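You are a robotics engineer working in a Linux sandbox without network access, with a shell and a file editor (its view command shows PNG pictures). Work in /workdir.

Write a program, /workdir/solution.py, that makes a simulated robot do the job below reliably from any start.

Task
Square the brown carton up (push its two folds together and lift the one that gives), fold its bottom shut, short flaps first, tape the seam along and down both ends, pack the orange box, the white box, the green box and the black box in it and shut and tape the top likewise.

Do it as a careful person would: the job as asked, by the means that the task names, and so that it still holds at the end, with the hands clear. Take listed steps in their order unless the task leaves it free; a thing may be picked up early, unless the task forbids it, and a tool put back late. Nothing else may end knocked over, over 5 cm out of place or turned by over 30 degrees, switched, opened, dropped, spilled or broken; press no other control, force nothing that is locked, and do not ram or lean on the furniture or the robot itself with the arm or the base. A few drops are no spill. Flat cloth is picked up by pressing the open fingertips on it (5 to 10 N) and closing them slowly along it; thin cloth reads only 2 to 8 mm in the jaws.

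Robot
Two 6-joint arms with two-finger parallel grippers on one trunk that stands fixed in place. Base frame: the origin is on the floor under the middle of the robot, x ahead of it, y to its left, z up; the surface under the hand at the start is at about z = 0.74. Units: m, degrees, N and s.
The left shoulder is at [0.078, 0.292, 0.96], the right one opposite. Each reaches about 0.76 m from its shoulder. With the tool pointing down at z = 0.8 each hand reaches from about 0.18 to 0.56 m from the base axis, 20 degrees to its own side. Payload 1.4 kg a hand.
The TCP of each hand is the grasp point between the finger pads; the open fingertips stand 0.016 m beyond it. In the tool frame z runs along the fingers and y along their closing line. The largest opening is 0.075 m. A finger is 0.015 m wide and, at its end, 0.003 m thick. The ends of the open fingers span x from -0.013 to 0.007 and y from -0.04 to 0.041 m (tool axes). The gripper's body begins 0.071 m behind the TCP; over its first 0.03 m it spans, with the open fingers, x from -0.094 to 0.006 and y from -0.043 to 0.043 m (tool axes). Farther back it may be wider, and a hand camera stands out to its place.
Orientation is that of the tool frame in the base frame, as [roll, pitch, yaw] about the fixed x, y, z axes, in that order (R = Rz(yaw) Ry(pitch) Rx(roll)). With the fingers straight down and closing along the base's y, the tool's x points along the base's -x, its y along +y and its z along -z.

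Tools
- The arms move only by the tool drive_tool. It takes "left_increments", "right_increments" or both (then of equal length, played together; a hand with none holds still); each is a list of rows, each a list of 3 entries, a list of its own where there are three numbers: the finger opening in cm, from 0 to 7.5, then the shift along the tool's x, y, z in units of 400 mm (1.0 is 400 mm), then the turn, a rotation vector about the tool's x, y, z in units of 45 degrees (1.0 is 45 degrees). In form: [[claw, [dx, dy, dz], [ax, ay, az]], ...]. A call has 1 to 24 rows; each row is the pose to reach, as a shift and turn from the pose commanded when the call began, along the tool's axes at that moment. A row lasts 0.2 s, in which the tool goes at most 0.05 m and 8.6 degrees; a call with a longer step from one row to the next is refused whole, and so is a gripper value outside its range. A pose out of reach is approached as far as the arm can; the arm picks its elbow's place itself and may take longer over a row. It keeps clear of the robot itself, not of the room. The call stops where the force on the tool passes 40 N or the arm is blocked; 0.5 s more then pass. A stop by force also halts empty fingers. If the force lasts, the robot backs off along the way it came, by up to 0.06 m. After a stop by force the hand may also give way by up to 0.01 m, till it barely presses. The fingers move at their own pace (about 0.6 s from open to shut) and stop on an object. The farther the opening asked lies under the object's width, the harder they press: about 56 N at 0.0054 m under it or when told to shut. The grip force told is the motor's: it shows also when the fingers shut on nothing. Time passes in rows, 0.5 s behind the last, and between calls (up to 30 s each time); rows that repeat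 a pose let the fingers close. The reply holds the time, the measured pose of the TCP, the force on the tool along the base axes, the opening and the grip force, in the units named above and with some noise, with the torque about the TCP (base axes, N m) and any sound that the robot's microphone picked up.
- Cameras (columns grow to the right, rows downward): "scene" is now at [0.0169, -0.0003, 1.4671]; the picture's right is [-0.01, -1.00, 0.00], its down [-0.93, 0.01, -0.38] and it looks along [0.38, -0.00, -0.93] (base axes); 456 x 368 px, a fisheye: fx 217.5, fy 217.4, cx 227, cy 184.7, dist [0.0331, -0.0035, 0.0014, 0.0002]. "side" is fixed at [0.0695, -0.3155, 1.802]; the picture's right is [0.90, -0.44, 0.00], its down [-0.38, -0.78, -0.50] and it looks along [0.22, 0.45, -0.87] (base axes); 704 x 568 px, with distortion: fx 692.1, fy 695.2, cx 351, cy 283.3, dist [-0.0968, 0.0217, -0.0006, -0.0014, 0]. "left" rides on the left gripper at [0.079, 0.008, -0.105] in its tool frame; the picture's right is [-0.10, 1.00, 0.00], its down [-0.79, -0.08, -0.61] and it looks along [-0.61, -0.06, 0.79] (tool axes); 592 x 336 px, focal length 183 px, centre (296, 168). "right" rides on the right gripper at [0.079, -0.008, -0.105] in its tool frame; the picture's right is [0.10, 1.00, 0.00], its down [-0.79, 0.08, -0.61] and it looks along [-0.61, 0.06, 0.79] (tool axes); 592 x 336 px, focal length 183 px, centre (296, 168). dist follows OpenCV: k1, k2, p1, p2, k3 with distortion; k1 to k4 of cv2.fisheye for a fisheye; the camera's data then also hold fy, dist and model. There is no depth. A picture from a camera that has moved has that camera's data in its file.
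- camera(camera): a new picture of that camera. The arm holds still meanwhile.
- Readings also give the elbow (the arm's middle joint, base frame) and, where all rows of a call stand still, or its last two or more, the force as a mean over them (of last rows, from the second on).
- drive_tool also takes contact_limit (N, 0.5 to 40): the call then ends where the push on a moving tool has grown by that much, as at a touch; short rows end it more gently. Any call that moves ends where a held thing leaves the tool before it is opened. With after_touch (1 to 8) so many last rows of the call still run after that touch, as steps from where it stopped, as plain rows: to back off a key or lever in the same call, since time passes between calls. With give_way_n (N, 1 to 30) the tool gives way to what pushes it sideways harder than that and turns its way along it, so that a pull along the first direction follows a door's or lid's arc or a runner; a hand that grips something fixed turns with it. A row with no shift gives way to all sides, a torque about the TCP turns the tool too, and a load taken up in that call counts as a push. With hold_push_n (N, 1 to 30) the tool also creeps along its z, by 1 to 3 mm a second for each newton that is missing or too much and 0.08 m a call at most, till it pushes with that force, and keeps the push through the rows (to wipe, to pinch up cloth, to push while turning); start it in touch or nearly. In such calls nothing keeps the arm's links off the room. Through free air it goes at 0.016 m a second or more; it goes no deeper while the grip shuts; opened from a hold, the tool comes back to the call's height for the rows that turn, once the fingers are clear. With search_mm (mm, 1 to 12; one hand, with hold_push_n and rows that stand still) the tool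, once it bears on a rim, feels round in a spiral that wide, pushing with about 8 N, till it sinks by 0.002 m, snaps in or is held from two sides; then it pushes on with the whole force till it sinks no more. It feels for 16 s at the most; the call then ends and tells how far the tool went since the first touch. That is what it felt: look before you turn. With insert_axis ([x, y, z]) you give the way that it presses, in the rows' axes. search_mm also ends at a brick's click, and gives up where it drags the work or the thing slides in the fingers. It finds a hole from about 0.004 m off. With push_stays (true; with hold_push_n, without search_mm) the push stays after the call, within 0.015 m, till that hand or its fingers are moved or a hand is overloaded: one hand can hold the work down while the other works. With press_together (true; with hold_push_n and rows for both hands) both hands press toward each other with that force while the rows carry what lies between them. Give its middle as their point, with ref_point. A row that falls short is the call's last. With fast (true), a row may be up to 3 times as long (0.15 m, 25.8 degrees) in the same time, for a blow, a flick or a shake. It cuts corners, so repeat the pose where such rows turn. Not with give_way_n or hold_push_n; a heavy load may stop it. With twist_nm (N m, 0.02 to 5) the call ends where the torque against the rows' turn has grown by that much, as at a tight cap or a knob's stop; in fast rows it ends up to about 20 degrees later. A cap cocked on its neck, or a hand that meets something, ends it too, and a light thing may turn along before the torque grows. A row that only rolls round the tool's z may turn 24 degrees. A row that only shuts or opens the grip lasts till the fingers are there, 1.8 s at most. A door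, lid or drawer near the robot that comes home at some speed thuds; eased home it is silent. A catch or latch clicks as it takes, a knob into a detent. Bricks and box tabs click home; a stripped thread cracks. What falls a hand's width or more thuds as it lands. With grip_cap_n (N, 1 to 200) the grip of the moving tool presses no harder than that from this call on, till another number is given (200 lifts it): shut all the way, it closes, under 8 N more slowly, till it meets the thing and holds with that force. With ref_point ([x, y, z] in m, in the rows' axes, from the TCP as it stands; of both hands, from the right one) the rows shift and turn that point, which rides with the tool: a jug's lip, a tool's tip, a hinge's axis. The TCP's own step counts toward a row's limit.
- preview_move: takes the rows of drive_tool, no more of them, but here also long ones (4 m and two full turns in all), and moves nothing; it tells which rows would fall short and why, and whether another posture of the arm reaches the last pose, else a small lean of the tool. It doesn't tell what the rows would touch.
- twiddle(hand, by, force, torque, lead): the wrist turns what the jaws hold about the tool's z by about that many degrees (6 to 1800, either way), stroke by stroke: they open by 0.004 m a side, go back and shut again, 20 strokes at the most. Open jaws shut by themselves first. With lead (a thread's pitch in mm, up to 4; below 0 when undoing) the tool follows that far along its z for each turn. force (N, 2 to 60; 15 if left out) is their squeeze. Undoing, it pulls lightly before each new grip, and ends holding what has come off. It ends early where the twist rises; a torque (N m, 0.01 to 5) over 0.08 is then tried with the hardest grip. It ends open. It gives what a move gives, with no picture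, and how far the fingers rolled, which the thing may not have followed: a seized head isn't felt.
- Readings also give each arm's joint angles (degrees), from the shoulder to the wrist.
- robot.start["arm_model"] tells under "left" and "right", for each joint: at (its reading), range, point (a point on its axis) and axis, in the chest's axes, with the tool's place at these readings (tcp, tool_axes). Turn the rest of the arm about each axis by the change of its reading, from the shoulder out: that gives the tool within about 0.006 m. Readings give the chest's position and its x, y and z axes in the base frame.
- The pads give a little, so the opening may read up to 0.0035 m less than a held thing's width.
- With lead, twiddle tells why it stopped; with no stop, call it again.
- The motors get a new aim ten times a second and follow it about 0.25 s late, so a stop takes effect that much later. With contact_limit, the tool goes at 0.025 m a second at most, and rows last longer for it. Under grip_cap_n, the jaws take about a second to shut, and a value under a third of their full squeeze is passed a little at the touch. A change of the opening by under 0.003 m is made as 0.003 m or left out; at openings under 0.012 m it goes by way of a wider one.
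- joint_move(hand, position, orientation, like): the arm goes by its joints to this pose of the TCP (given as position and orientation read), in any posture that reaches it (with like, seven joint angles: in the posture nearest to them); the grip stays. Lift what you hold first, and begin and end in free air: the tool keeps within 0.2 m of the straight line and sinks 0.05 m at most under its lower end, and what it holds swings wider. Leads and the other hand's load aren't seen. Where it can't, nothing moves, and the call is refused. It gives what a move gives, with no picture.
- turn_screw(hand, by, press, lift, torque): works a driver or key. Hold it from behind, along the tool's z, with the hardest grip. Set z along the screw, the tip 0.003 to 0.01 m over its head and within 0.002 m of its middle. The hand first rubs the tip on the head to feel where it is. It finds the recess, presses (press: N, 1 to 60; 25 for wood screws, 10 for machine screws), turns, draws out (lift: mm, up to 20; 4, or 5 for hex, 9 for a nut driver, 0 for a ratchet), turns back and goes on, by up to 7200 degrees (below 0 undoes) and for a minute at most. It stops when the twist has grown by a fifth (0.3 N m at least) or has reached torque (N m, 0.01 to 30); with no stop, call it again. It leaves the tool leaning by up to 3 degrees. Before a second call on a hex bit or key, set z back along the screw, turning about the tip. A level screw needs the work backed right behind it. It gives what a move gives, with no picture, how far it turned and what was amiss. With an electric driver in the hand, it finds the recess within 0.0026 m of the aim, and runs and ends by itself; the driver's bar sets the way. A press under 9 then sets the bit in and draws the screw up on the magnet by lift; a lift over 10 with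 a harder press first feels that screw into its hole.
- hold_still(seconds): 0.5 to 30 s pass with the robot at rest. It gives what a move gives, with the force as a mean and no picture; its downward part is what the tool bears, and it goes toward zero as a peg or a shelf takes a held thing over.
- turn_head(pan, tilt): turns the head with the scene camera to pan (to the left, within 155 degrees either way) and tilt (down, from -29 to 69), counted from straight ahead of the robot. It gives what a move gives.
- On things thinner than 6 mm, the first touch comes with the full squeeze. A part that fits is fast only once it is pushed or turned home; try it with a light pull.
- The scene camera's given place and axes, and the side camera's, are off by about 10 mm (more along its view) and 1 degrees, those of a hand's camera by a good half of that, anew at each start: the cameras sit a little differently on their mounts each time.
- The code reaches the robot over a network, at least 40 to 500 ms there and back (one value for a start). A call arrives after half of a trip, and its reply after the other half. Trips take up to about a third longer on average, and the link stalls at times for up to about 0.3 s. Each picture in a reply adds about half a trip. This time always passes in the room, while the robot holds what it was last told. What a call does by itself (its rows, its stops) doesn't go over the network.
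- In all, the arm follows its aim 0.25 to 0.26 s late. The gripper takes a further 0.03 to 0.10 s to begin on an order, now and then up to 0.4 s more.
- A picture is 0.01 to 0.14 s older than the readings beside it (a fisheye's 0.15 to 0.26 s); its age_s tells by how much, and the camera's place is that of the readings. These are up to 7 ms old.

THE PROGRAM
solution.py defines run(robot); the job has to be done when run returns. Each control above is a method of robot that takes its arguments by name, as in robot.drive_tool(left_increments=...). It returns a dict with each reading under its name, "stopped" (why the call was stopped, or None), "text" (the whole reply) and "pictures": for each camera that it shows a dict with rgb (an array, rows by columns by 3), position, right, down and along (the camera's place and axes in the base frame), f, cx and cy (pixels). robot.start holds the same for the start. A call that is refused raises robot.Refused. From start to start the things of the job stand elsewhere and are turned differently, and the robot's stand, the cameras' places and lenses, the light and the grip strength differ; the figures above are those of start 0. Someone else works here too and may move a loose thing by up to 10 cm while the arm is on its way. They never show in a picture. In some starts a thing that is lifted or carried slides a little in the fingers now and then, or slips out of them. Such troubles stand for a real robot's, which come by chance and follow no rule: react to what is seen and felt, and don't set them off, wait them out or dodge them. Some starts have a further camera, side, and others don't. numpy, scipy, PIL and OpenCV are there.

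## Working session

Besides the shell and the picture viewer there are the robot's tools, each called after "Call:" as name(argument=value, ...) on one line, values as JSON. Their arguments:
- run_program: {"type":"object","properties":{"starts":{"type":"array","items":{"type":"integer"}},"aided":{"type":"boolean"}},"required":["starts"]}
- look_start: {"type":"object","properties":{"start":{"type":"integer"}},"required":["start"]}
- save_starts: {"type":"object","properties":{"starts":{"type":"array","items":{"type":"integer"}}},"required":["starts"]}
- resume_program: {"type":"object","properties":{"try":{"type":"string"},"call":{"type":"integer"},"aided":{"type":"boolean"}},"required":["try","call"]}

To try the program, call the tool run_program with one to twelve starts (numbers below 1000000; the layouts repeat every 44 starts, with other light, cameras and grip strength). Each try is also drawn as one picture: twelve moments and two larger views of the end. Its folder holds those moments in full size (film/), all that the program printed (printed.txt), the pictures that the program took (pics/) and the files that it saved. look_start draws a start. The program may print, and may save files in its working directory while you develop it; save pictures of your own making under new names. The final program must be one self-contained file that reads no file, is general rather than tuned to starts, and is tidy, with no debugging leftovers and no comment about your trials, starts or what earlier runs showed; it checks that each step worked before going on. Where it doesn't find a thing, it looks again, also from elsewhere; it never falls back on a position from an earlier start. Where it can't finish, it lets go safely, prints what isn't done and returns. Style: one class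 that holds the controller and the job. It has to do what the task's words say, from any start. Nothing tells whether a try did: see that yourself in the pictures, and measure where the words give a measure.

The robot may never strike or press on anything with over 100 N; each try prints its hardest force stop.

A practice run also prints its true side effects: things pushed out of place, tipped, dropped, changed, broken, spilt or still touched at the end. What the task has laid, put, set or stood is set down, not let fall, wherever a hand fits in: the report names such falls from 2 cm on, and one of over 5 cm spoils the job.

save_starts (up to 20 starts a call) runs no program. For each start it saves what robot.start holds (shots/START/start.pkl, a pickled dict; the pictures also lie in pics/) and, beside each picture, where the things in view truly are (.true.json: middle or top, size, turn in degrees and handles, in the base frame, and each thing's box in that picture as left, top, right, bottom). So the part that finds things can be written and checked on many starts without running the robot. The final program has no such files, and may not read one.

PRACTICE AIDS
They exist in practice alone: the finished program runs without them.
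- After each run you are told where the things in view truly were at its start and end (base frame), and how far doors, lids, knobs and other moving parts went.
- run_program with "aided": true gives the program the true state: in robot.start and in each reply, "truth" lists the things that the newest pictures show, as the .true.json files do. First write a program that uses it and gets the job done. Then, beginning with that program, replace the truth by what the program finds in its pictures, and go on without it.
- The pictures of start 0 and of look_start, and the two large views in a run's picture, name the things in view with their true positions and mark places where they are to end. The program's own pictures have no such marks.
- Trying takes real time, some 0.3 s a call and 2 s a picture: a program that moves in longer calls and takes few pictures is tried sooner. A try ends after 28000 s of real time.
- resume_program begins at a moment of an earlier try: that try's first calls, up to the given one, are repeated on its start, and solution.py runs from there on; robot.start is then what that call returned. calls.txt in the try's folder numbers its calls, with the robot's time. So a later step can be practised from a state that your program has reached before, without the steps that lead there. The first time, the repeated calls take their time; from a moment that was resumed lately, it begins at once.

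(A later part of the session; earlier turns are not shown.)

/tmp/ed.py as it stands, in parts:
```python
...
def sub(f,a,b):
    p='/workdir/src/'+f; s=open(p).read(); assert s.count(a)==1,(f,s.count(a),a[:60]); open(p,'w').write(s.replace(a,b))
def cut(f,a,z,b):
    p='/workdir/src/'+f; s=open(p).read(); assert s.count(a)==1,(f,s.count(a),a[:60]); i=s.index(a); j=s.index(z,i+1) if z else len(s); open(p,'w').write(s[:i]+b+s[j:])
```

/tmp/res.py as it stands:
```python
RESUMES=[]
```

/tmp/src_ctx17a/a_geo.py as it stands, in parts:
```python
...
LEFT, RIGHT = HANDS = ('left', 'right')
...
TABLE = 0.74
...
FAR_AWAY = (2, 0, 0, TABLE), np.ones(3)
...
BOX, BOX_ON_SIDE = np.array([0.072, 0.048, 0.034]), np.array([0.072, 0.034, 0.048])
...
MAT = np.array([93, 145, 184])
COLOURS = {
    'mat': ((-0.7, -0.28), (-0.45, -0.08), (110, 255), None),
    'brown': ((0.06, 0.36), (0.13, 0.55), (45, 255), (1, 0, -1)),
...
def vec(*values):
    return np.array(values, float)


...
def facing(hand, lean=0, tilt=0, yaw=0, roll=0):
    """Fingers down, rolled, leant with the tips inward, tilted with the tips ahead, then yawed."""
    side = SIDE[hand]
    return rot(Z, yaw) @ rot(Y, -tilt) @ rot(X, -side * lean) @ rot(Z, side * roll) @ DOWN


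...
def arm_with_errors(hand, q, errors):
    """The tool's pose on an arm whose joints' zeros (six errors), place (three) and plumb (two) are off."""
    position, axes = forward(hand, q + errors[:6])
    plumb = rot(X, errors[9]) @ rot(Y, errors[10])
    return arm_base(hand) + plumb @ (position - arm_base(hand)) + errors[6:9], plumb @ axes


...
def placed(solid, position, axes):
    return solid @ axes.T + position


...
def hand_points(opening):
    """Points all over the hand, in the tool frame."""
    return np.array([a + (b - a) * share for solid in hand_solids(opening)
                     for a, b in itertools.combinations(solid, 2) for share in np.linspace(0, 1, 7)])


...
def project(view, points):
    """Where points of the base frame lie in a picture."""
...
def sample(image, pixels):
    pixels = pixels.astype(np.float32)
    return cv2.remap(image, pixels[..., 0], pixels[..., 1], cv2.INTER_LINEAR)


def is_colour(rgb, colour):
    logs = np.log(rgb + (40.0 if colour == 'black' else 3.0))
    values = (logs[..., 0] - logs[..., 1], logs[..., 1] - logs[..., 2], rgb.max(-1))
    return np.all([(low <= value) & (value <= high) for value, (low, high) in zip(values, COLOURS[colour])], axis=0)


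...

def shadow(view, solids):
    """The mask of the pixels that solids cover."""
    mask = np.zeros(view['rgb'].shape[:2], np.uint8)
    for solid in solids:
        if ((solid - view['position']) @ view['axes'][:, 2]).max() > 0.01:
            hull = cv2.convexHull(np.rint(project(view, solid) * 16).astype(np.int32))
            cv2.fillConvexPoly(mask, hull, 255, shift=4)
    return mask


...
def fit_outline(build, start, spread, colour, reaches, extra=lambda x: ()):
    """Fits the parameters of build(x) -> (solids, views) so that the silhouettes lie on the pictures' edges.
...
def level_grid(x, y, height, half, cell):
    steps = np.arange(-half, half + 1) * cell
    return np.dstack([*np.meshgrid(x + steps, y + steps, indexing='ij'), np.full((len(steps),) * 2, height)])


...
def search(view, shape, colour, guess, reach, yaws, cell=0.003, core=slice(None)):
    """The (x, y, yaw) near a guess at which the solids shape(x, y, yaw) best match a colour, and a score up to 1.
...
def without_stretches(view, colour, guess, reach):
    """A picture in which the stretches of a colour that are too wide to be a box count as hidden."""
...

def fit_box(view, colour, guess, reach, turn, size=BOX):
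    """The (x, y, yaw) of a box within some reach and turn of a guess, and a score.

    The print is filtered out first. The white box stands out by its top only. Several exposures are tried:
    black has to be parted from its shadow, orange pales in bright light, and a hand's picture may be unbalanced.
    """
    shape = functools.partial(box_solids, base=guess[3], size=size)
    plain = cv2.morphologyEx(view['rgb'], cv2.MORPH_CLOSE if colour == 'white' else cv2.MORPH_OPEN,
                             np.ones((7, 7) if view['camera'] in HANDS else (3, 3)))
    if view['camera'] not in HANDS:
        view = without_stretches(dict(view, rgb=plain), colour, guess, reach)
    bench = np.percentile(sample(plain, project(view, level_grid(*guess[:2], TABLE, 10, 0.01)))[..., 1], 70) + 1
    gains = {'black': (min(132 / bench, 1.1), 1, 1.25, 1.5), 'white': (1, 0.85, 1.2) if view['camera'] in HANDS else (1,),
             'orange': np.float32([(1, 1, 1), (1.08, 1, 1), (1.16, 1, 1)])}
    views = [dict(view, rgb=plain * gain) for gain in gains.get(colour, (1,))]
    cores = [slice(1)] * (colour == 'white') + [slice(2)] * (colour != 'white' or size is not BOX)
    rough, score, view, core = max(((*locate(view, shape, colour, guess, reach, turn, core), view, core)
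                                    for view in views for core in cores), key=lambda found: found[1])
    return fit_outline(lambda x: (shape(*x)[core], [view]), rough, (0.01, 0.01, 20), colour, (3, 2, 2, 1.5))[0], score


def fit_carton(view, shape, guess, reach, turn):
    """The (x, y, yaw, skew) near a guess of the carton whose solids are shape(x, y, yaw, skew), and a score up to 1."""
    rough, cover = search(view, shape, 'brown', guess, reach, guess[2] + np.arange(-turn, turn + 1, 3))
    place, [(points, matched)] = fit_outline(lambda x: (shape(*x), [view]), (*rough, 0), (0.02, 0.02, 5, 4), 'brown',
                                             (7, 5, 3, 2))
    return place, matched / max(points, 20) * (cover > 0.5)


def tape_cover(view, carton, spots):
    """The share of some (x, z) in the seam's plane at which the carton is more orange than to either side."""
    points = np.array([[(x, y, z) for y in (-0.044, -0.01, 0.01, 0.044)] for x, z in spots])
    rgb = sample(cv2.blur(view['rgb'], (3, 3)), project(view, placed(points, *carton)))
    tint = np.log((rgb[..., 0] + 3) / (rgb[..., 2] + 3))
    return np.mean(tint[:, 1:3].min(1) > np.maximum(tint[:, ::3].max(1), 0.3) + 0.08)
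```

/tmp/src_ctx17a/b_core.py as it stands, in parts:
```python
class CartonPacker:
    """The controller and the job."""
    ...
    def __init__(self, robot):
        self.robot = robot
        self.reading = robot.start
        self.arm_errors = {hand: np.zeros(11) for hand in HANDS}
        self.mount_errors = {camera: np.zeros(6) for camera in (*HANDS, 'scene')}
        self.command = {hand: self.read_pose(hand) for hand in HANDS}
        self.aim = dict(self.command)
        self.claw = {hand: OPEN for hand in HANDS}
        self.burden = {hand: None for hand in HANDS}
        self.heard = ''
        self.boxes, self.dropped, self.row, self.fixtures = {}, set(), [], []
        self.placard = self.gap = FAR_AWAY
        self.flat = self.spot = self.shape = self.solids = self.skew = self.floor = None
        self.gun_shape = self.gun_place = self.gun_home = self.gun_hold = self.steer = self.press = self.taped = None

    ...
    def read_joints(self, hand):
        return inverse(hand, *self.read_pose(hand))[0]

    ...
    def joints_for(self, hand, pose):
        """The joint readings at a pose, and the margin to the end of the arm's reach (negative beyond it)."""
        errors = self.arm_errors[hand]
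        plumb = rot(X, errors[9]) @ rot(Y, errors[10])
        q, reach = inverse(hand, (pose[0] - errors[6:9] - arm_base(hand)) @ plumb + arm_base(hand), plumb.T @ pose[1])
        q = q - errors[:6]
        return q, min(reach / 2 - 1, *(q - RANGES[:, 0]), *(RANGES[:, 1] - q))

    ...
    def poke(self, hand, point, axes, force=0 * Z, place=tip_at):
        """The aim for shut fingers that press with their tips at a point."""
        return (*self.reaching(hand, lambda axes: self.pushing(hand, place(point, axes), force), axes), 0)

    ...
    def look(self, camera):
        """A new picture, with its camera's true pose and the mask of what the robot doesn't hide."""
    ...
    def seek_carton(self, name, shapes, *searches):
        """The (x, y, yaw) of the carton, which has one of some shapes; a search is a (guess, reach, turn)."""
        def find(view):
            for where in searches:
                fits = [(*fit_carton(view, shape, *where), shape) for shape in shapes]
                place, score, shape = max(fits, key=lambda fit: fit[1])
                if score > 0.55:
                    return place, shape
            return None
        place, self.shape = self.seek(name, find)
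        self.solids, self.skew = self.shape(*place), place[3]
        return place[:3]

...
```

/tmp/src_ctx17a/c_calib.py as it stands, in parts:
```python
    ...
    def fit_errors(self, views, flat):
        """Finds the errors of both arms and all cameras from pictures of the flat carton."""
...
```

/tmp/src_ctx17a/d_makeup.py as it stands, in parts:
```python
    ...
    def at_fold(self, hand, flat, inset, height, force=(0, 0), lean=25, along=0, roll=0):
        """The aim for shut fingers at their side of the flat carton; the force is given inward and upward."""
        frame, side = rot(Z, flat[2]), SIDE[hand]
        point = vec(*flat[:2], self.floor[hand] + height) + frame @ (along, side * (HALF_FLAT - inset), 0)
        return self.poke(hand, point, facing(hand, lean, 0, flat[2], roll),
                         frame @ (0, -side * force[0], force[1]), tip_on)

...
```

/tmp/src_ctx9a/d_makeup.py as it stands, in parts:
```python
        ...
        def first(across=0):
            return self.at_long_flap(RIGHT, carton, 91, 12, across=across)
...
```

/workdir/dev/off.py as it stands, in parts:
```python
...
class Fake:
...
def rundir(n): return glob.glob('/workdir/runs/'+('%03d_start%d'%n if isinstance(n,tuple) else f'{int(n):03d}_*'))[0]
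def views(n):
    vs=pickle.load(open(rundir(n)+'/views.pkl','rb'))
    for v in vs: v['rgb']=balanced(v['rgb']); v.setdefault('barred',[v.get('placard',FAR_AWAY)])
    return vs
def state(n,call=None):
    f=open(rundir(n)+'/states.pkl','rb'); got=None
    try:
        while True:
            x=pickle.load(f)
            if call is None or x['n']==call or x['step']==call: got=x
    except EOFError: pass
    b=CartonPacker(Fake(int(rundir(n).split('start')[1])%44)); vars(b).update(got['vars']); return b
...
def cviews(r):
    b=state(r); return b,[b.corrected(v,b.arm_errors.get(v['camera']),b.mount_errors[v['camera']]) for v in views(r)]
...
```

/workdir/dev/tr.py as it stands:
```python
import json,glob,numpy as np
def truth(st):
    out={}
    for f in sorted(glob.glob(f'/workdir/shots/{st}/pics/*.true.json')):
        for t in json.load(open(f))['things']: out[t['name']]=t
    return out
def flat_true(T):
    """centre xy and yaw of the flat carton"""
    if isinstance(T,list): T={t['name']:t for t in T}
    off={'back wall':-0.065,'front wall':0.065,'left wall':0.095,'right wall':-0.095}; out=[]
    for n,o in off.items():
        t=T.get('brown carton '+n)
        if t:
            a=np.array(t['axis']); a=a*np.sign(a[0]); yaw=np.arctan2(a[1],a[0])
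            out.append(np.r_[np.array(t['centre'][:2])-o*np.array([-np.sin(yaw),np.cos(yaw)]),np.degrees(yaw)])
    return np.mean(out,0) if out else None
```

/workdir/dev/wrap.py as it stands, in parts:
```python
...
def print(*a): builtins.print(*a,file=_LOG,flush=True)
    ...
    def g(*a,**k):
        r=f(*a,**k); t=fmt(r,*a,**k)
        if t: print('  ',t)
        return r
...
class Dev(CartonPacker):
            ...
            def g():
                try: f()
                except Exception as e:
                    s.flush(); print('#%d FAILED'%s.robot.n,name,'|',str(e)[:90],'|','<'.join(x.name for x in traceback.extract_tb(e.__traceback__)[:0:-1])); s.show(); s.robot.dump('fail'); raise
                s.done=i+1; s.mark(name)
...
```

View /tmp/a.png

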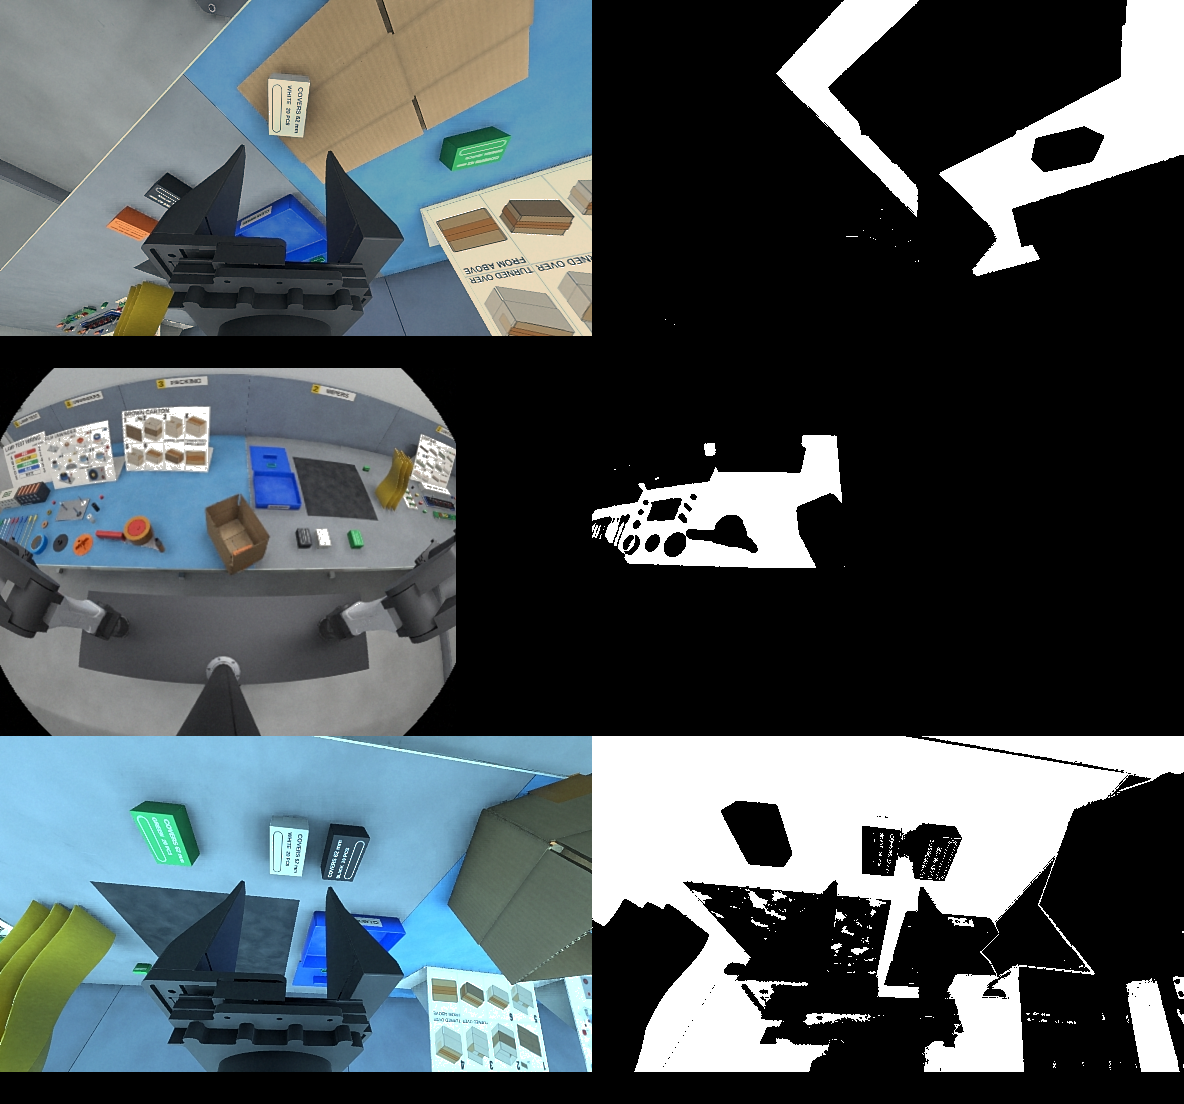

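```bash
cd /workdir; ls runs/091_start210/pics | sed -n '8,16p'; cat > /tmp/v.py <<'E'
exec(open('/workdir/dev/off.py').read())
import os
from PIL import Image
for r in ((91,210),(91,203),(90,1048),(90,1045)):
  b,vs=cviews(r); d=rundir(r)
  for cam in ('right',):
    files=sorted(f for f in os.listdir(d+'/pics') if f.endswith(cam+'.png'))[1:]
    own=[v for v in vs if v['camera']==cam]
    print(r,len(files),len(own))
    s0=vs[0]; pts=level_grid(0.45,0.1,TABLE,40,0.01); pts=pts[cv2.erode(is_colour(sample(s0['rgb'],project(s0,pts)),'mat').astype(np.uint8),np.ones((5,5)))>0][None]
    for f,v in list(zip(files,own))[::2]:
        raw=np.array(Image.open(d+'/pics/'+f))[...,:3]
        m=is_colour(raw,'mat'); px=project(v,pts); ok=(sample(v['clear'],px)>0)&is_colour(sample(raw,px),'mat')
        print('  ',v['n'],v['why'][-1],m.sum(),np.median(raw[m],0) if m.any() else None,'geo',ok.sum(),np.median(sample(raw,px)[ok],0) if ok.any() else None,'mean',raw.mean((0,1)).round())
E
python3 /tmp/v.py 2>&1 | awk 'NR<75'
```

```text
000_side.png
003_scene.json
003_scene.png
005_left.json
005_left.png
008_left.json
008_left.png
010_left.json
010_left.png
(91, 210) 38 38
   20 survey 27981 [ 92. 169. 246.] geo 437 [ 97. 189. 255.] mean [107. 146. 187.]
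   24 survey 27960 [ 86. 154. 227.] geo 465 [ 95. 188. 255.] mean [101. 130. 149.]
   28 survey 43340 [ 83. 142. 210.] geo 377 [ 86. 170. 253.] mean [107. 141. 169.]
   59 pick_box 34425 [ 90. 173. 253.] geo 212 [ 94. 188. 255.] mean [118. 155. 179.]
   131 pick_box 34020 [ 89. 169. 250.] geo 168 [ 93. 186. 255.] mean [116. 152. 177.]
   139 pick_box 33669 [ 87. 165. 244.] geo 166 [ 90. 180. 255.] mean [113. 149. 173.]
   147 pick_box 34571 [ 92. 176. 253.] geo 170 [ 96. 192. 255.] mean [120. 157. 181.]
   155 pick_box 34148 [ 89. 169. 250.] geo 170 [ 93. 185. 255.] mean [116. 152. 176.]
   163 pick_box 32761 [ 81. 153. 226.] geo 155 [ 84. 168. 253.] mean [105. 139. 163.]
   171 pick_box 33691 [ 87. 165. 244.] geo 170 [ 91. 182. 255.] mean [113. 149. 174.]
   179 pick_box 33884 [ 88. 167. 247.] geo 174 [ 92. 183. 255.] mean [114. 150. 175.]
   187 pick_box 33295 [ 83. 158. 233.] geo 153 [ 87. 173. 254.] mean [108. 143. 168.]
   195 pick_box 32753 [ 80. 153. 226.] geo 165 [ 84. 168. 252.] mean [104. 139. 163.]
   203 pick_box 34999 [ 97. 186. 254.] geo 184 [102.  201.5 255. ] mean [127. 165. 188.]
   493 inspect_tape 19487 [ 94. 140. 177.] geo 153 [ 94. 187. 255.] mean [100. 130. 154.]
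   544 inside 33690 [ 90. 177. 254.] geo 238 [ 90. 179. 255.] mean [ 73. 103. 125.]
   555 pick_box 27029 [100. 141. 184.] geo 162 [107. 207. 255.] mean [109. 141. 159.]
   591 pick_box 29630 [ 84. 119. 155.] geo 154 [ 89. 175. 254.] mean [ 91. 119. 137.]
   627 pick_box 27041 [101. 142. 186.] geo 157 [109. 211. 255.] mean [111. 142. 161.]
(91, 203) 37 37
   29 survey 28098 [ 94. 142. 176.] geo 489 [103. 156. 194.] mean [111. 119. 131.]
   33 survey 14311 [ 91. 138. 171.] geo 399 [104. 157. 195.] mean [109. 108. 104.]
   37 survey 17745 [ 97. 151. 188.] geo 487 [103. 159. 198.] mean [122. 122. 118.]
   41 survey 23019 [100. 153. 190.] geo 676 [106. 164. 204.] mean [110. 117. 124.]
   85 survey 16077 [ 95. 148. 184.] geo 373 [107. 159. 197.] mean [113. 113. 109.]
   89 survey 27847 [ 94. 146. 182.] geo 507 [ 98. 152. 190.] mean [121. 123. 120.]
   93 survey 28301 [115. 175. 217.] geo 642 [117. 180. 223.] mean [140. 144. 143.]
   143 survey 34143 [107. 163. 201.] geo 496 [119. 180. 224.] mean [130. 140. 152.]
   147 survey 13906 [ 90. 136. 167.] geo 392 [101. 153. 190.] mean [106. 105. 101.]
   151 survey 17754 [ 95. 149. 185.] geo 503 [101. 157. 195.] mean [122. 121. 116.]
   155 survey 25582 [ 96. 149. 185.] geo 665 [103. 160. 199.] mean [108. 115. 120.]
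   204 pick_box 27649 [ 99. 154. 191.] geo 233 [104. 161. 200.] mean [135. 135. 128.]
   285 pick_box 30761 [ 97. 153. 190.] geo 231 [100. 155. 193.] mean [131. 131. 125.]
   508 pick_box 15405 [102. 155. 192.] geo 379 [103. 157. 194.] mean [118. 121. 118.]
   535 inside 38987 [103. 158. 196.] geo 472 [105. 160. 199.] mean [102. 110. 112.]
   562 inside 47770 [105. 161. 200.] geo 410 [106. 164. 203.] mean [100. 111. 116.]
   590 inside 38538 [102. 157. 195.] geo 311 [104. 160. 199.] mean [ 89.  98. 101.]
   601 pick_box 15779 [ 93. 142. 175.] geo 215 [ 95. 145. 180.] mean [106. 109. 109.]
   737 inspect_tape 13223 [ 86. 130. 163.] geo 263 [110. 164. 203.] mean [116. 117. 118.]
(90, 1048) 24 24
   20 survey 27426 [ 84. 128. 152.] geo 670 [ 93. 146. 174.] mean [ 92. 101. 108.]
   24 survey 23273 [ 80. 124. 149.] geo 617 [ 94. 147. 175.] mean [92. 96. 90.]
   28 survey 18994 [ 87. 138. 165.] geo 563 [ 92. 146. 174.] mean [104. 104.  95.]
   32 survey 21836 [ 84. 132. 159.] geo 737 [ 98. 152. 182.] mean [ 92.  99. 102.]
   78 pick_box 38496 [ 88. 141. 168.] geo 416 [ 91. 146. 175.] mean [107. 113. 108.]
   129 pick_box 32518 [ 98. 149. 176.] geo 777 [107. 160. 189.] mean [108. 113. 110.]
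   363 inspect_tape 7637 [ 97. 147. 175.] geo 161 [103. 157. 186.] mean [91. 93. 91.]
   414 inside 26551 [ 91. 145. 173.] geo 303 [ 92. 145. 174.] mean [69. 75. 74.]
   425 pick_box 6346 [ 82. 126. 152.] geo 81 [ 92. 144. 173.] mean [73. 76. 73.]
   455 pick_box 3268 [ 98. 151. 180.] geo 178 [100. 154. 184.] mean [85. 87. 81.]
   484 inside 26853 [ 91. 142. 170.] geo 426 [ 91. 142. 169.] mean [83. 89. 86.]
   514 inside 30892 [ 92. 146. 175.] geo 458 [ 95. 149. 177.] mean [77. 86. 85.]
(90, 1045) 54 54
   20 survey 45814 [ 80. 135. 182.] geo 590 [ 79. 137. 185.] mean [ 86. 103. 123.]
   24 survey 28307 [ 73. 123. 167.] geo 431 [ 78. 134. 182.] mean [ 88.  99. 106.]
   28 survey 21141 [ 74. 124. 170.] geo 246 [ 82. 141. 192.] mean [102. 109. 113.]
   32 survey 33211 [ 82. 140. 188.] geo 567 [ 81. 139. 188.] mean [ 84.  98. 113.]
   78 pick_box 43565 [ 75. 129. 174.] geo 464 [ 78. 132. 178.] mean [108. 121. 129.]
   146 pick_box 46876 [ 80. 137. 184.] geo 504 [ 81. 139. 188.] mean [114. 128. 137.]
   374 pick_box 18358 [ 69. 118. 161.] geo 210 [ 72. 125. 169.] mean [ 90. 101. 112.]
   403 inside 35194 [ 77. 132. 179.] geo 489 [ 76. 133. 182.] mean [ 83.  96. 105.]
   431 inside 44289 [ 83. 141. 190.] geo 511 [ 79. 137. 186.] mean [ 85. 101. 113.]
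   461 inside 40313 [ 83. 141. 191.] geo 398 [ 81. 140. 191.] mean [ 77.  92. 102.]
   475 pick_box 6 [ 76.  103.5 163.5] geo 0 None mean [ 97. 104. 104.]
   483 pick_box 16 [ 73.5 110.5 159. ] geo 0 None mean [100. 108. 108.]
   491 pick_box 13 [ 80. 126. 156.] geo 0 None mean [108. 116. 118.]
   515 pick_box 5 [ 65.  89. 141.] geo 0 None mean [108. 116. 120.]
   523 pick_box 14 [ 77.5 109.  162.5] geo 0 None mean [103. 111. 112.]
   531 pick_box 13 [ 75. 104. 159.] geo 0 None mean [100. 108. 109.]
   555 pick_box 2 [ 62.5  84.  132.5] geo 0 None mean [101. 109. 112.]
   563 pick_box 5 [ 78. 107. 143.] geo 0 None mean [100. 108. 109.]
   571 pick_box 10 [ 75.  108.  149.5] geo 0 None mean [106. 115. 116.]
   595 pick_box 11 [ 71. 107. 144.] geo 0 None mean [100. 108. 109.]
```

```bash
cd /workdir; cat > /tmp/v.py <<'E'
exec(open('/workdir/dev/off.py').read())
import os
R=[]
for st in sorted(int(x) for x in os.listdir('/workdir/shots')):
    b=CartonPacker(Fake(st)); s0=b.look('scene')
    pts=level_grid(0.5,0.1,TABLE,30,0.01); pts=pts[cv2.erode(is_colour(sample(s0['rgb'],project(s0,pts)),'mat').astype(np.uint8),np.ones((5,5)))>0][None]
    for cam in ('scene','left','right'):
        v=b.look(cam); raw=b.robot.start['pictures'][cam]['rgb']; px=project(v,pts); ok=sample(v['clear'],px)>0
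        if ok.sum()>60:
            m=np.median(sample(raw,px)[ok],0); g=raw[is_colour(raw,'mat')]; g=np.median(g,0)
            R.append((st,cam,np.log(m[0]/m[1]),np.log(m[1]/m[2]),m.max(),np.log(g[0]/g[1]),np.log(g[1]/g[2]),g.max()))
for cam in ('scene','left','right'):
    a=np.array([r[2:] for r in R if r[1]==cam]); print(cam,len(a)); print(np.percentile(a,[0,2,10,50,90,98,100],axis=0).round(2))
E
python3 /tmp/v.py; grep -n "balanced" -r src dev/*.py | cut -c1-170
```

```text
scene 104
[[ -0.53  -0.33 150.    -0.51  -0.33 143.  ]
 [ -0.53  -0.32 163.06  -0.5   -0.31 155.3 ]
 [ -0.5   -0.29 171.    -0.48  -0.28 168.6 ]
 [ -0.45  -0.24 198.    -0.44  -0.24 191.  ]
 [ -0.4   -0.19 228.1   -0.39  -0.19 217.4 ]
 [ -0.37  -0.18 247.76  -0.36  -0.18 237.64]
 [ -0.34  -0.16 255.    -0.34  -0.16 253.  ]]
left 104
[[ -0.53  -0.33 133.    -0.53  -0.34 136.  ]
 [ -0.52  -0.31 148.12  -0.52  -0.32 152.24]
 [ -0.49  -0.28 162.    -0.5   -0.28 165.6 ]
 [ -0.45  -0.23 183.    -0.44  -0.24 186.  ]
 [ -0.39  -0.18 208.    -0.39  -0.18 211.  ]
 [ -0.34  -0.13 231.58  -0.36  -0.16 230.82]
 [ -0.3    0.36 255.    -0.34  -0.15 254.  ]]
right 104
[[ -0.57  -0.32 127.    -0.54  -0.32 136.  ]
 [ -0.52  -0.3  152.06  -0.52  -0.31 155.12]
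 [ -0.48  -0.28 159.    -0.49  -0.28 163.  ]
 [ -0.43  -0.23 187.5   -0.44  -0.24 188.5 ]
 [ -0.37  -0.17 227.7   -0.39  -0.19 221.4 ]
 [ -0.35  -0.13 236.41  -0.38  -0.16 239.64]
 [ -0.33   0.26 255.    -0.34  -0.13 254.  ]]
src/a_geo.py:320:def balanced(rgb):
src/a_geo.py:497:    black has to be parted from its shadow, orange pales in bright light, and a hand's picture may be unbalanced.
src/b_core.py:260:        view.update(rgb=balanced(view['rgb']), reported=(np.array(view['position'], float), axes),
dev/off.py:14:    for v in vs: v['rgb']=balanced(v['rgb']); v.setdefault('barred',[v.get('placard',FAR_AWAY)])
```

```bash
cd /workdir; cat > /tmp/e.py <<'E'
exec(open('/workdir/dev/ed.py').read())
cut('a_geo.py','def balanced(rgb):','def shadow(view','''def white_balance(rgb, rough):
    """The gains that take out a picture's exposure and colour cast by the look of the bench mat, or else rough ones."""
    mat = rgb[is_colour(rgb * rough, 'mat')]
    return MAT / np.median(mat, axis=0) if len(mat) > 1500 else rough


def balanced(rgb, gains):
    """A picture with gains applied; a channel that was at its limit is taken to be as bright as any other."""
    scaled = np.where(rgb > 251, (rgb * gains).max(-1, keepdims=True), rgb * gains)
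    return np.where(rgb.min(-1, keepdims=True) > 236, 255, np.minimum(scaled, 255)).astype(np.float32)


''')
sub('a_geo.py',"'mat': ((-0.7, -0.28), (-0.45, -0.08)","'mat': ((-0.85, -0.28), (-0.5, -0.08)")
sub('b_core.py',"""        view.update(rgb=balanced(view['rgb']), reported=(np.array(view['position'], float), axes),
                    joints=self.read_joints(camera) if camera in HANDS else None, barred=[self.placard])
""","""        if camera not in self.gains:
            self.gains[camera] = white_balance(view['rgb'], white_balance(view['rgb'], np.ones(3)))
        view.update(rgb=balanced(view['rgb'], white_balance(view['rgb'], self.gains[camera])),
                    reported=(np.array(view['position'], float), axes), barred=[self.placard],
                    joints=self.read_joints(camera) if camera in HANDS else None,
                    doubt=1e-4 if self.mount_errors[camera].any() else 0.02)
""")
sub('b_core.py',"        self.heard = ''\n","        self.gains, self.heard = {}, ''\n")
cut('a_geo.py','def fit_carton(','def tape_cover(','''def fit_carton(view, shape, guess, reach, turn):
    """The (x, y, yaw, skew) near a guess of the carton whose solids are shape(x, y, yaw, skew), and a score up to 1.

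    The camera may be off along its line of sight by the view's doubt.
    """
    def build(x):
        return shape(*x[:4]), [dict(view, position=view['position'] + x[4] * view['axes'][:, 2])]
    rough, cover = search(view, shape, 'brown', guess, reach, guess[2] + np.arange(-turn, turn + 1, 3))
    fits = []
    for skew in (0, 3, -3):
        x, [(points, matched)] = fit_outline(build, (*rough, skew, 0), (0.02, 0.02, 5, 4, view['doubt']), 'brown', (7, 5, 3, 2))
        fits.append((x[:4], matched / max(points, 20) * (cover > 0.5)))
        if not 0.3 < fits[-1][1] < 0.8:
            break
    return max(fits, key=lambda fit: fit[1])


''')
cut('a_geo.py','def fit_box(','    views = [dict(view, rgb=plain','''def fit_box(view, colour, guess, reach, turn, size=BOX):
    """The (x, y, yaw) of a box within some reach and turn of a guess, and a score.

    The print is filtered out first. The white box stands out by its top only. Several exposures are tried:
    black has to be parted from its shadow, orange pales in bright light, and white takes on the light's colour.
    """
    def around_guess(height, cell):
        return sample(plain, project(view, level_grid(*guess[:2], height, 10, cell))) + 1
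    shape = functools.partial(box_solids, base=guess[3], size=size)
    plain = cv2.morphologyEx(view['rgb'], cv2.MORPH_CLOSE if colour == 'white' else cv2.MORPH_OPEN,
                             np.ones((7, 7) if view['camera'] in HANDS else (3, 3)))
    gains = {'black': (min(132 / np.percentile(around_guess(TABLE, 0.01)[..., 1], 70), 1.1), 1, 1.25, 1.5),
             'orange': np.float32([(1, 1, 1), (1.08, 1, 1), (1.16, 1, 1)])}
    if view['camera'] in HANDS:
        gains['white'] = 1, 0.85, 1.2, 215 / np.median(around_guess(guess[3] + size[2], 0.0015), axis=(0, 1))
    else:
        view = without_stretches(dict(view, rgb=plain), colour, guess, reach)
''')
sub('d_makeup.py',"""        return self.poke(hand, point, facing(hand, lean, 0, flat[2], roll),
                         frame""","""        shy = np.interp(point[0], (0.26, 0.3), (-12, 0))  # Keeps the hand's camera off the chest.
        return self.poke(hand, point, facing(hand, lean, shy, flat[2], roll),
                         frame""")
E
python3 /tmp/e.py; grep -n "roll" src/d_makeup.py | head -3; python3 - <<'E'
import re
s=open('/workdir/dev/off.py').read()
s=s.replace("""    for v in vs: v['rgb']=balanced(v['rgb']); v.setdefault('barred',[v.get('placard',FAR_AWAY)])
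""","""    import os
    gains={}; d=rundir(n)+'/pics/'
    files={c:sorted(f for f in os.listdir(d) if f.endswith(c+'.png') and not f.startswith('000')) for c in ('scene','left','right')}
    count={c:0 for c in files}
    for v in vs:
        c=v['camera']; v.setdefault('barred',[v.get('placard',FAR_AWAY)]); v.setdefault('doubt',1e-4)
        if len(files[c])==sum(w['camera']==c for w in vs):
            raw=cv2.imread(d+files[c][count[c]])[...,::-1]; count[c]+=1
            if c not in gains: gains[c]=white_balance(raw,white_balance(raw,np.ones(3)))
            v['rgb']=balanced(raw,white_balance(raw,gains[c]))
        else: v['rgb']=v['rgb'].astype(np.float32)
""")
open('/workdir/dev/off.py','w').write(s)
E
grep -n "fit_carton\|fit_box" dev/wrap.py | head; time python3 dev/percept3.py black,white,orange,green 090 091
```

```text
3:    def at_fold(self, hand, flat, inset, height, force=(0, 0), lean=25, along=0, roll=0):
8:        return self.poke(hand, point, facing(hand, lean, shy, flat[2], roll),
198:    def roll_over(self, stance):
15:_logged('fit_carton',lambda r,v,sh,*a:'carton %s %.2f %s'%(r[0].round(3),r[1],getattr(sh,'keywords','')))
black scene 23 true score pct [0.73 0.75 0.77 0.83] false [0.23 0.25 0.34 0.4 ]
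    090_start1048:488 0.81 0.40 [  0.44  -0.19 110.  ] yawerr -1 [3. 2.]
    091_start210:643 0.73 0.24 [   0.53   -0.22 -242.31] yawerr -2 [-5. -0.]
    091_start216:472 0.77 0.25 [ 0.45 -0.72 81.  ] yawerr 1 [-0. -2.]
   yaw err [1. 1. 2.] pos [ 4.7  6.9 11. ]
black hand 65 true score pct [0.54 0.67 0.74 0.9 ] false [0. 0. 0. 0.]
    090_start1048:490 0.54 0.00 [  0.37  -0.38 180.35] yawerr 1 [1. 1.]
    091_start211:471 0.63 0.00 [  0.41  -0.47 180.5 ] yawerr 1 [-2. -3.]
    091_start216:474 0.67 0.00 [ 0.38 -0.55 -0.23] yawerr 1 [ 1. -4.]
   yaw err [0. 1. 2.] pos [2.3 5.8 8.2]
white scene 23 true score pct [0.74 0.76 0.8  0.88] false [0.05 0.17 0.18 0.18]
    090_start1030:435 0.74 0.14 [  0.27  -0.7  129.  ] yawerr -2 [-4. -3.]
    090_start1044:417 0.82 0.17 [  0.24  -0.69 -54.  ] yawerr 3 [-5.  6.]
    090_start1011:409 0.87 0.17 [  0.28  -0.73 -55.  ] yawerr -0 [ 6. -2.]
   yaw err [1. 2. 3.] pos [4.1 6.8 8.3]
white hand 54 true score pct [0.69 0.76 0.88 0.93] false [0. 0. 0. 0.]
    090_start1044:150 0.69 0.00 [  0.29   0.02 -41.21] yawerr -0 [-3.  0.]
    090_start1010:95 0.71 0.00 [ 0.64  0.03 -6.23] yawerr 1 [4. 4.]
    090_start1010:105 0.80 0.00 [ 0.63 -0.06 -7.72] yawerr 0 [ 1. -3.]
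   yaw err [0. 1. 2.] pos [ 2.3  4.3 10.5]
orange scene 23 true score pct [0.77 0.79 0.84 0.86] false [0.11 0.33 0.48 0.68]
    090_start1045:372 0.84 0.68 [ 0.42 -0.14 25.83] yawerr -2 [ 2. -2.]
    091_start206:383 0.79 0.36 [  0.41  -0.15 -62.  ] yawerr -1 [ 1. -1.]
    091_start207:390 0.84 0.37 [ 0.41 -0.12 26.  ] yawerr -1 [-2. -3.]
   yaw err [1. 2. 3.] pos [3.9 7.  8. ]
orange hand 52 true score pct [0.5  0.67 0.73 0.87] false [0. 0. 0. 0.]
    090_start1021:363 0.50 0.00 [   0.39   -0.58 -177.11] yawerr 2 [-16.  -1.]
    091_start216:60 0.67 0.00 [  0.5   -0.1  -59.41] yawerr -1 [ 1. -2.]
    090_start1030:402 0.68 0.00 [   0.41   -0.38 -177.89] yawerr 1 [ 3. -0.]
   yaw err [0. 1. 2.] pos [ 2.3  5.7 16.3]
green scene 23 true score pct [0.83 0.83 0.83 0.88] false [0.13 0.15 0.16 0.16]
    090_start1022:440 0.83 0.15 [  0.22  -0.67 123.  ] yawerr 4 [-1.  1.]
    090_start1030:463 0.86 0.16 [  0.28  -0.74 120.  ] yawerr 1 [ 0. -3.]
    090_start1028:422 0.84 0.14 [  0.3   -0.77 -39.  ] yawerr 1 [ 8. -8.]
   yaw err [1. 2. 4.] pos [ 4.5  9.5 12.7]
green hand 66 true score pct [0.71 0.76 0.81 0.92] false [0. 0. 0. 0.]
    091_start235:460 0.71 0.00 [   0.41   -0.58 -179.85] yawerr -1 [ 3. -2.]
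    090_start1030:465 0.75 0.00 [  0.41  -0.54 180.  ] yawerr -0 [ 6. -0.]
    090_start1044:450 0.76 0.00 [ 0.31 -0.46 -0.86] yawerr 0 [-0. -1.]
   yaw err [0. 1. 1.] pos [3.2 5.8 7.6]
real	1m28.798s
user	2m21.785s
sys	0m21.639s
```

```bash
cd /workdir; cat > /tmp/v.py <<'E'
exec(open('/workdir/dev/off.py').read())
import os,multiprocessing,time
def one(d):
    r=int(d[:3]),int(d.split('start')[1]); vs=views(r); out=[]
    sv=[v for v in vs if 'calibrate' in v['why'] and v['camera']=='scene' and abs(v['along'][1])<0.1]
    for v in (sv[0],sv[-1]):
        v['doubt']=0.02
        out.append(fit_carton(v,lying,(0.38,0.03,0),0.26,60))
    s='%s %.2f %.2f %s'%(d,out[0][1],out[1][1],((out[0][0]-out[1][0])[:3]*(1000,1000,1)).round(2))
    if r in ((91,210),(91,243),(91,203),(91,233),(90,1045)):
        b=state(r,'stock'); old=b.arm_errors
        hv=[v for v in vs if 'survey' in v['why']][-14:]
        b.fit_errors([sv[-1]]+hv,out[1][0][:3])
        q=vec(20,45,80,50,90,0)
        s+=' recal %s'%[((arm_with_errors(h,q,b.arm_errors[h])[0]-arm_with_errors(h,q,old[h])[0])*1000).round(1) for h in HANDS]
    return s
ds=[d for d in sorted(os.listdir('/workdir/runs')) if d[:3] in ('090','091')]
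with multiprocessing.Pool(2) as P: print('\n'.join(P.map(one,ds)))
b,vs=cviews((91,210))
for v in vs:
    if 'find_tube' in v['why']: print(v['n'],fit_carton(v,functools.partial(lying,fold=90),(*b.spot[:2],0),0.14,36))
    if v['why'][-1]=='pick_box' and v['camera']=='right' and (v['n']>550 or v['n'] in(131,139,163)):
        t=v['truth']['white box']; print(v['n'],fit_box(v,'white',vec(*t['centre'][:2],t['yaw'],t['centre'][2]-0.017)+(0.005,-0.005,4,0),0.03,20),t['centre'])
b=state((91,233),'lined'); b.floor=dict.fromkeys(HANDS,TABLE)
for gap,h in ((0.018,0.1),(0.018,-0.008),(0,0.002)):
    p=b.at_fold(RIGHT,vec(0.288,0.054,-32),-gap,h,lean=15,along=0.085); print(p[0],b.joints_for(RIGHT,p),placed(hand_points(0),*p[:2])[:,0].min())
E
python3 /tmp/v.py
```

```text
090_start1007 0.95 0.93 [-0.02  0.01 -0.01]
090_start1010 0.95 0.95 [-0.02  0.04  0.01]
090_start1011 0.95 0.96 [ 0.04  0.04 -0.01]
090_start1021 0.96 0.96 [-0.05 -0.    0.03]
090_start1022 0.98 0.98 [-0.03 -0.09 -0.03]
090_start1024 0.94 0.94 [-0.    0.    0.01]
090_start1028 0.95 0.94 [ 0.09 -0.01  0.03]
090_start1029 0.98 0.99 [ 0.03 -0.01 -0.  ]
090_start1030 0.99 0.97 [ 0.07 -0.13 -0.01]
090_start1044 0.97 0.97 [-0.02 -0.02 -0.  ]
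090_start1045 0.92 0.91 [0.02 0.06 0.  ] recal [array([-0.1, -0.1,  0. ]), array([0. , 0.1, 0. ])]
090_start1048 0.96 0.96 [ 0.01 -0.03  0.04]
091_start202 0.98 0.98 [ 0.05 -0.04 -0.03]
091_start203 0.97 0.98 [-0.07 -0.08 -0.02] recal [array([-0.1,  0.1, -0. ]), array([-0.2,  0.1,  0. ])]
091_start206 0.90 0.90 [-0.01  0.   -0.01]
091_start207 0.94 0.94 [-0.06  0.02  0.  ]
091_start210 0.97 0.95 [0.02 0.02 0.02] recal [array([ 0.5, -0.2, -0. ]), array([-0.1, -0.4,  0.4])]
091_start211 0.89 0.89 [-0.13 -0.05 -0.04]
091_start216 0.92 0.91 [-0.37 -0.07 -0.09]
091_start217 0.93 0.93 [ 0.03  0.06 -0.01]
091_start233 0.98 0.98 [ 0.01 -0.03 -0.  ] recal [array([-0.,  0., -0.]), array([-0., -0.,  0.])]
091_start235 0.93 0.95 [ 0.03  0.01 -0.  ]
091_start241 0.92 0.92 [-0.05 -0.01  0.02]
091_start243 0.90 0.93 [ 0.02 -0.03  0.02] recal [array([ 0.1,  0.2, -0. ]), array([0.6, 0.2, 0. ])]
131 (array([  0.4028,  -0.0157, -41.4655]), np.float32(0.9236499)) [0.402, -0.017, 0.766]
139 (array([  0.4027,  -0.0156, -41.7092]), np.float32(0.9307322)) [0.402, -0.017, 0.766]
163 (array([  0.4028,  -0.0157, -41.8275]), np.float32(0.9196539)) [0.402, -0.017, 0.766]
312 (array([ 0.4354,  0.1436, -1.2832,  1.8088]), np.float64(0.9))
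313 (array([ 0.4351,  0.1382, -1.0577, -3.0374]), np.float64(0.5955056179775281))
332 (array([ 0.4352,  0.1387, -0.8139, -2.5328]), np.float64(0.5813953488372093))
351 (array([ 0.4354,  0.1436, -1.186 ,  1.8159]), np.float64(0.8888888888888888))
555 (array([ 0.4066, -0.3831,  0.2918]), np.float32(0.8956059)) [0.41, -0.384, 0.757]
573 (array([ 0.4065, -0.3839,  0.5071]), np.float32(0.900625)) [0.41, -0.384, 0.757]
591 (array([ 0.4066, -0.3837,  0.0479]), np.float32(0.89179105)) [0.41, -0.384, 0.757]
609 (array([ 0.4068, -0.3832,  0.6938]), np.float32(0.9013036)) [0.41, -0.384, 0.757]
627 (array([ 0.4068, -0.3836,  0.5463]), np.float32(0.9052927)) [0.41, -0.384, 0.757]
645 (array([ 0.4065, -0.3834,  0.3032]), np.float32(0.883995)) [0.41, -0.384, 0.757]
[ 0.2642 -0.1459  0.8577] (array([ 17.9407,  -0.4386, 137.2176,  32.8607,  70.6178,  55.65  ]), np.float64(37.782383876483635)) 0.16947506959862427
[ 0.2642 -0.1459  0.7497] (array([ 18.2311,  22.6335, 145.318 ,   1.5942,  70.6417,  55.9542]), np.float64(29.68201886233541)) 0.16947506959862416
[ 0.2731 -0.1302  0.7593] (array([ 22.4395,  19.9967, 143.7186,   2.9038,  73.3508,  60.0603]), np.float64(31.281437045565355)) 0.17319239443573625
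```

```bash
cd /workdir; cat > /tmp/v.py <<'E'
exec(open('/workdir/dev/off.py').read())
b,vs=cviews((91,210))
shape=functools.partial(lying,fold=90)
for v in vs:
    if v['n'] in (312,313,332):
        g=vec(*b.spot[:2],0)
        rough,cover=search(v,shape,'brown',g,0.14,np.arange(-36,37,3)); print(v['n'],rough,cover)
        for st in ((0,0,0,0),(0,0,0,3),(0,0,0,-3),(0,0.005,0,0),(0,-0.005,0,0),(0,0,2,0),(0,0,-2,0)):
          for reaches in ((7,5,3,2),(4,3,2,2)):
            x,[(p,m)]=fit_outline(lambda x:(shape(*x),[v]),np.r_[rough,0]+st,(0.02,0.02,5,4),'brown',reaches); print('   ',st,reaches,x,round(m/p,2))
E
python3 /tmp/v.py | head -32; dev/mk2.sh < /dev/null; cat dev/mk2.sh; grep -n "^146\|^ *146" runs/091_start233/calls.txt | cut -c1-100
```

```text
312 [ 0.433   0.1075 -3.    ] 0.5092791
    (0, 0, 0, 0) (7, 5, 3, 2) [ 0.4354  0.1436 -1.2831  1.8086] 0.9
    (0, 0, 0, 0) (4, 3, 2, 2) [ 0.4344  0.1134 -1.5378 -0.0508] 0.25
    (0, 0, 0, 3) (7, 5, 3, 2) [ 0.4344  0.1136 -1.5562  2.7106] 0.26
    (0, 0, 0, 3) (4, 3, 2, 2) [ 0.4344  0.1132 -1.5709  2.7184] 0.26
    (0, 0, 0, -3) (7, 5, 3, 2) [ 0.4352  0.1373 -0.8426 -4.0232] 0.6
    (0, 0, 0, -3) (4, 3, 2, 2) [ 0.4343  0.1057 -1.3991 -2.9135] 0.24
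    (0, 0.005, 0, 0) (7, 5, 3, 2) [ 0.4354  0.1436 -1.2806  1.8132] 0.89
    (0, 0.005, 0, 0) (4, 3, 2, 2) [ 0.4345  0.1141 -1.4918 -0.0159] 0.26
    (0, -0.005, 0, 0) (7, 5, 3, 2) [ 0.4342  0.104  -1.4768 -0.0921] 0.23
    (0, -0.005, 0, 0) (4, 3, 2, 2) [ 0.4342  0.1058 -1.4891  0.0339] 0.21
    (0, 0, 2, 0) (7, 5, 3, 2) [ 0.4354  0.1436 -1.2027  1.8108] 0.89
    (0, 0, 2, 0) (4, 3, 2, 2) [ 0.4343  0.1064 -1.09   -0.0112] 0.24
    (0, 0, -2, 0) (7, 5, 3, 2) [ 0.4354  0.1436 -1.3516  1.8071] 0.9
    (0, 0, -2, 0) (4, 3, 2, 2) [ 0.4342  0.1055 -1.8036 -0.0186] 0.24
313 [ 0.433   0.1075 -3.    ] 0.5050755
    (0, 0, 0, 0) (7, 5, 3, 2) [ 0.4351  0.1382 -1.0576 -3.0379] 0.6
    (0, 0, 0, 0) (4, 3, 2, 2) [ 0.4342  0.1061 -1.4089 -0.0137] 0.24
    (0, 0, 0, 3) (7, 5, 3, 2) [ 0.4343  0.1053 -1.4001  2.7635] 0.27
    (0, 0, 0, 3) (4, 3, 2, 2) [ 0.4343  0.1051 -1.3934  2.7653] 0.26
    (0, 0, 0, -3) (7, 5, 3, 2) [ 0.4352  0.1377 -0.8771 -3.7011] 0.62
    (0, 0, 0, -3) (4, 3, 2, 2) [ 0.4343  0.1064 -1.3465 -2.7873] 0.24
    (0, 0.005, 0, 0) (7, 5, 3, 2) [ 0.4353  0.1438 -1.2322  1.776 ] 0.89
    (0, 0.005, 0, 0) (4, 3, 2, 2) [ 0.4345  0.1152 -1.362  -0.0191] 0.26
    (0, -0.005, 0, 0) (7, 5, 3, 2) [ 0.4342  0.1063 -1.4371  0.0361] 0.23
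    (0, -0.005, 0, 0) (4, 3, 2, 2) [ 0.4342  0.105  -1.4224  0.0175] 0.24
    (0, 0, 2, 0) (7, 5, 3, 2) [ 0.4353  0.1438 -1.1123  1.7692] 0.9
    (0, 0, 2, 0) (4, 3, 2, 2) [ 0.4343  0.1066 -1.0746 -0.0091] 0.24
    (0, 0, -2, 0) (7, 5, 3, 2) [ 0.4353  0.1437 -1.3184  1.8041] 0.9
    (0, 0, -2, 0) (4, 3, 2, 2) [ 0.4341  0.1051 -1.7179 -0.0222] 0.24
332 [ 0.433   0.1075 -3.    ] 0.50857013
    (0, 0, 0, 0) (7, 5, 3, 2) [ 0.4351  0.1387 -0.8143 -2.5327] 0.58
#!/bin/bash
# usage: mk2.sh [run/start call|mark]... < body (defines main(b))
cd /workdir
python3 - "$@" > /tmp/res.py <<'P'
import sys,pickle,base64,glob,json
R=[]
for r,c in zip(sys.argv[1::2],sys.argv[2::2]):
    a=r.split("/"); d=glob.glob("/workdir/runs/%03d_start%s"%(int(a[0]),a[1] if len(a)>1 else "*"))[0]; f=open(d+'/states.pkl','rb'); got=None
    try:
        while True:
            x=pickle.load(f)
            if str(x['n'])==c or x['step']==c: got=x
    except EOFError: pass
    t=[x['r'].get('clock') for x in map(json.loads,open(d+'/calls.jsonl')) if x['n']==got['n']][0]
    R.append((t,base64.b64encode(pickle.dumps(got)).decode())); print('resume',d.split('/')[-1],'call',got['n'],t,file=sys.stderr)
print('RESUMES=%r'%R)
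P
cat /tmp/res.py src/[a-y]_*.py dev/wrap.py - > solution.py
python3 -m py_compile solution.py
146:146 234.2 s drive_tool
```

```bash
cd /workdir; cat > /tmp/e.py <<'E'
exec(open('/workdir/dev/ed.py').read())
cut('a_geo.py','    fits = []\n    for skew','def tape_cover(','''    x, [(points, matched)] = fit_outline(build, (*rough, 0, 0), (0.02, 0.02, 5, 4, view['doubt']), 'brown', (7, 5, 3, 2))
    return x[:4], matched / max(points, 20) * (cover > 0.5)


''')
cut('b_core.py','            for where in searches:\n                fits','        place, self.shape = self.seek','''            fits = []
            for where in searches:
                fits += [(*fit_carton(view, shape, *where), shape) for shape in shapes]
                place, score, shape = max(fits, key=lambda fit: fit[1])
                if score > 0.8:
                    break
            return (place, shape) if score > 0.55 else None
''')
E
python3 /tmp/e.py; grep -a -h "^   carton" runs/09[01]_*/log.txt | awk '{s=$0; sub(/.*\] /,"",s); split(s,a," "); if (a[1]>0.5 && a[1]<=0.8) print s}' | sort | uniq -c | sort -k3 | head -40; echo "LAST='stood'" | dev/mk2.sh 91/233 lined
```

```text
      1 0.63 
      1 0.68 
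      1 0.76 
      1 0.77 
      2 0.51 
      2 0.53 
      2 0.54 
      2 0.57 
      2 0.58 
      2 0.59 
      2 0.60 
      2 0.65 
      2 0.69 
      2 0.70 
      2 0.72 
      2 0.73 
      2 0.74 
      3 0.52 
      3 0.61 
      3 0.66 
      4 0.55 
      4 0.62 
      5 0.56 
      5 0.67 
      1 0.58 {'fold': 90}
      1 0.60 {'fold': 90}
      1 0.75 {'upper': (0, 0, 0, 0)}
      1 0.77 {'upper': (0, 0, 0, 0)}
      1 0.78 {'upper': (0, 0, 0, 0)}
      1 0.79 {'upper': (0, 0, 0, 0)}
      2 0.74 {'upper': (0, 0, 0, 0)}
      3 0.76 {'upper': (0, 0, 0, 0)}
      5 0.80 {'upper': (0, 0, 0, 0)}
      1 0.51 {'upper': (0, 58, 0, 58)}
      1 0.52 {'upper': (0, 58, 0, 58)}
      1 0.75 {'upper': (0, 58, 0, 58)}
      2 0.57 {'upper': (0, 58, 0, 58)}
      2 0.77 {'upper': (0, 58, 0, 58)}
      3 0.54 {'upper': (0, 58, 0, 58)}
      3 0.80 {'upper': (0, 58, 0, 58)}resume 091_start233 call 146 234.2
```

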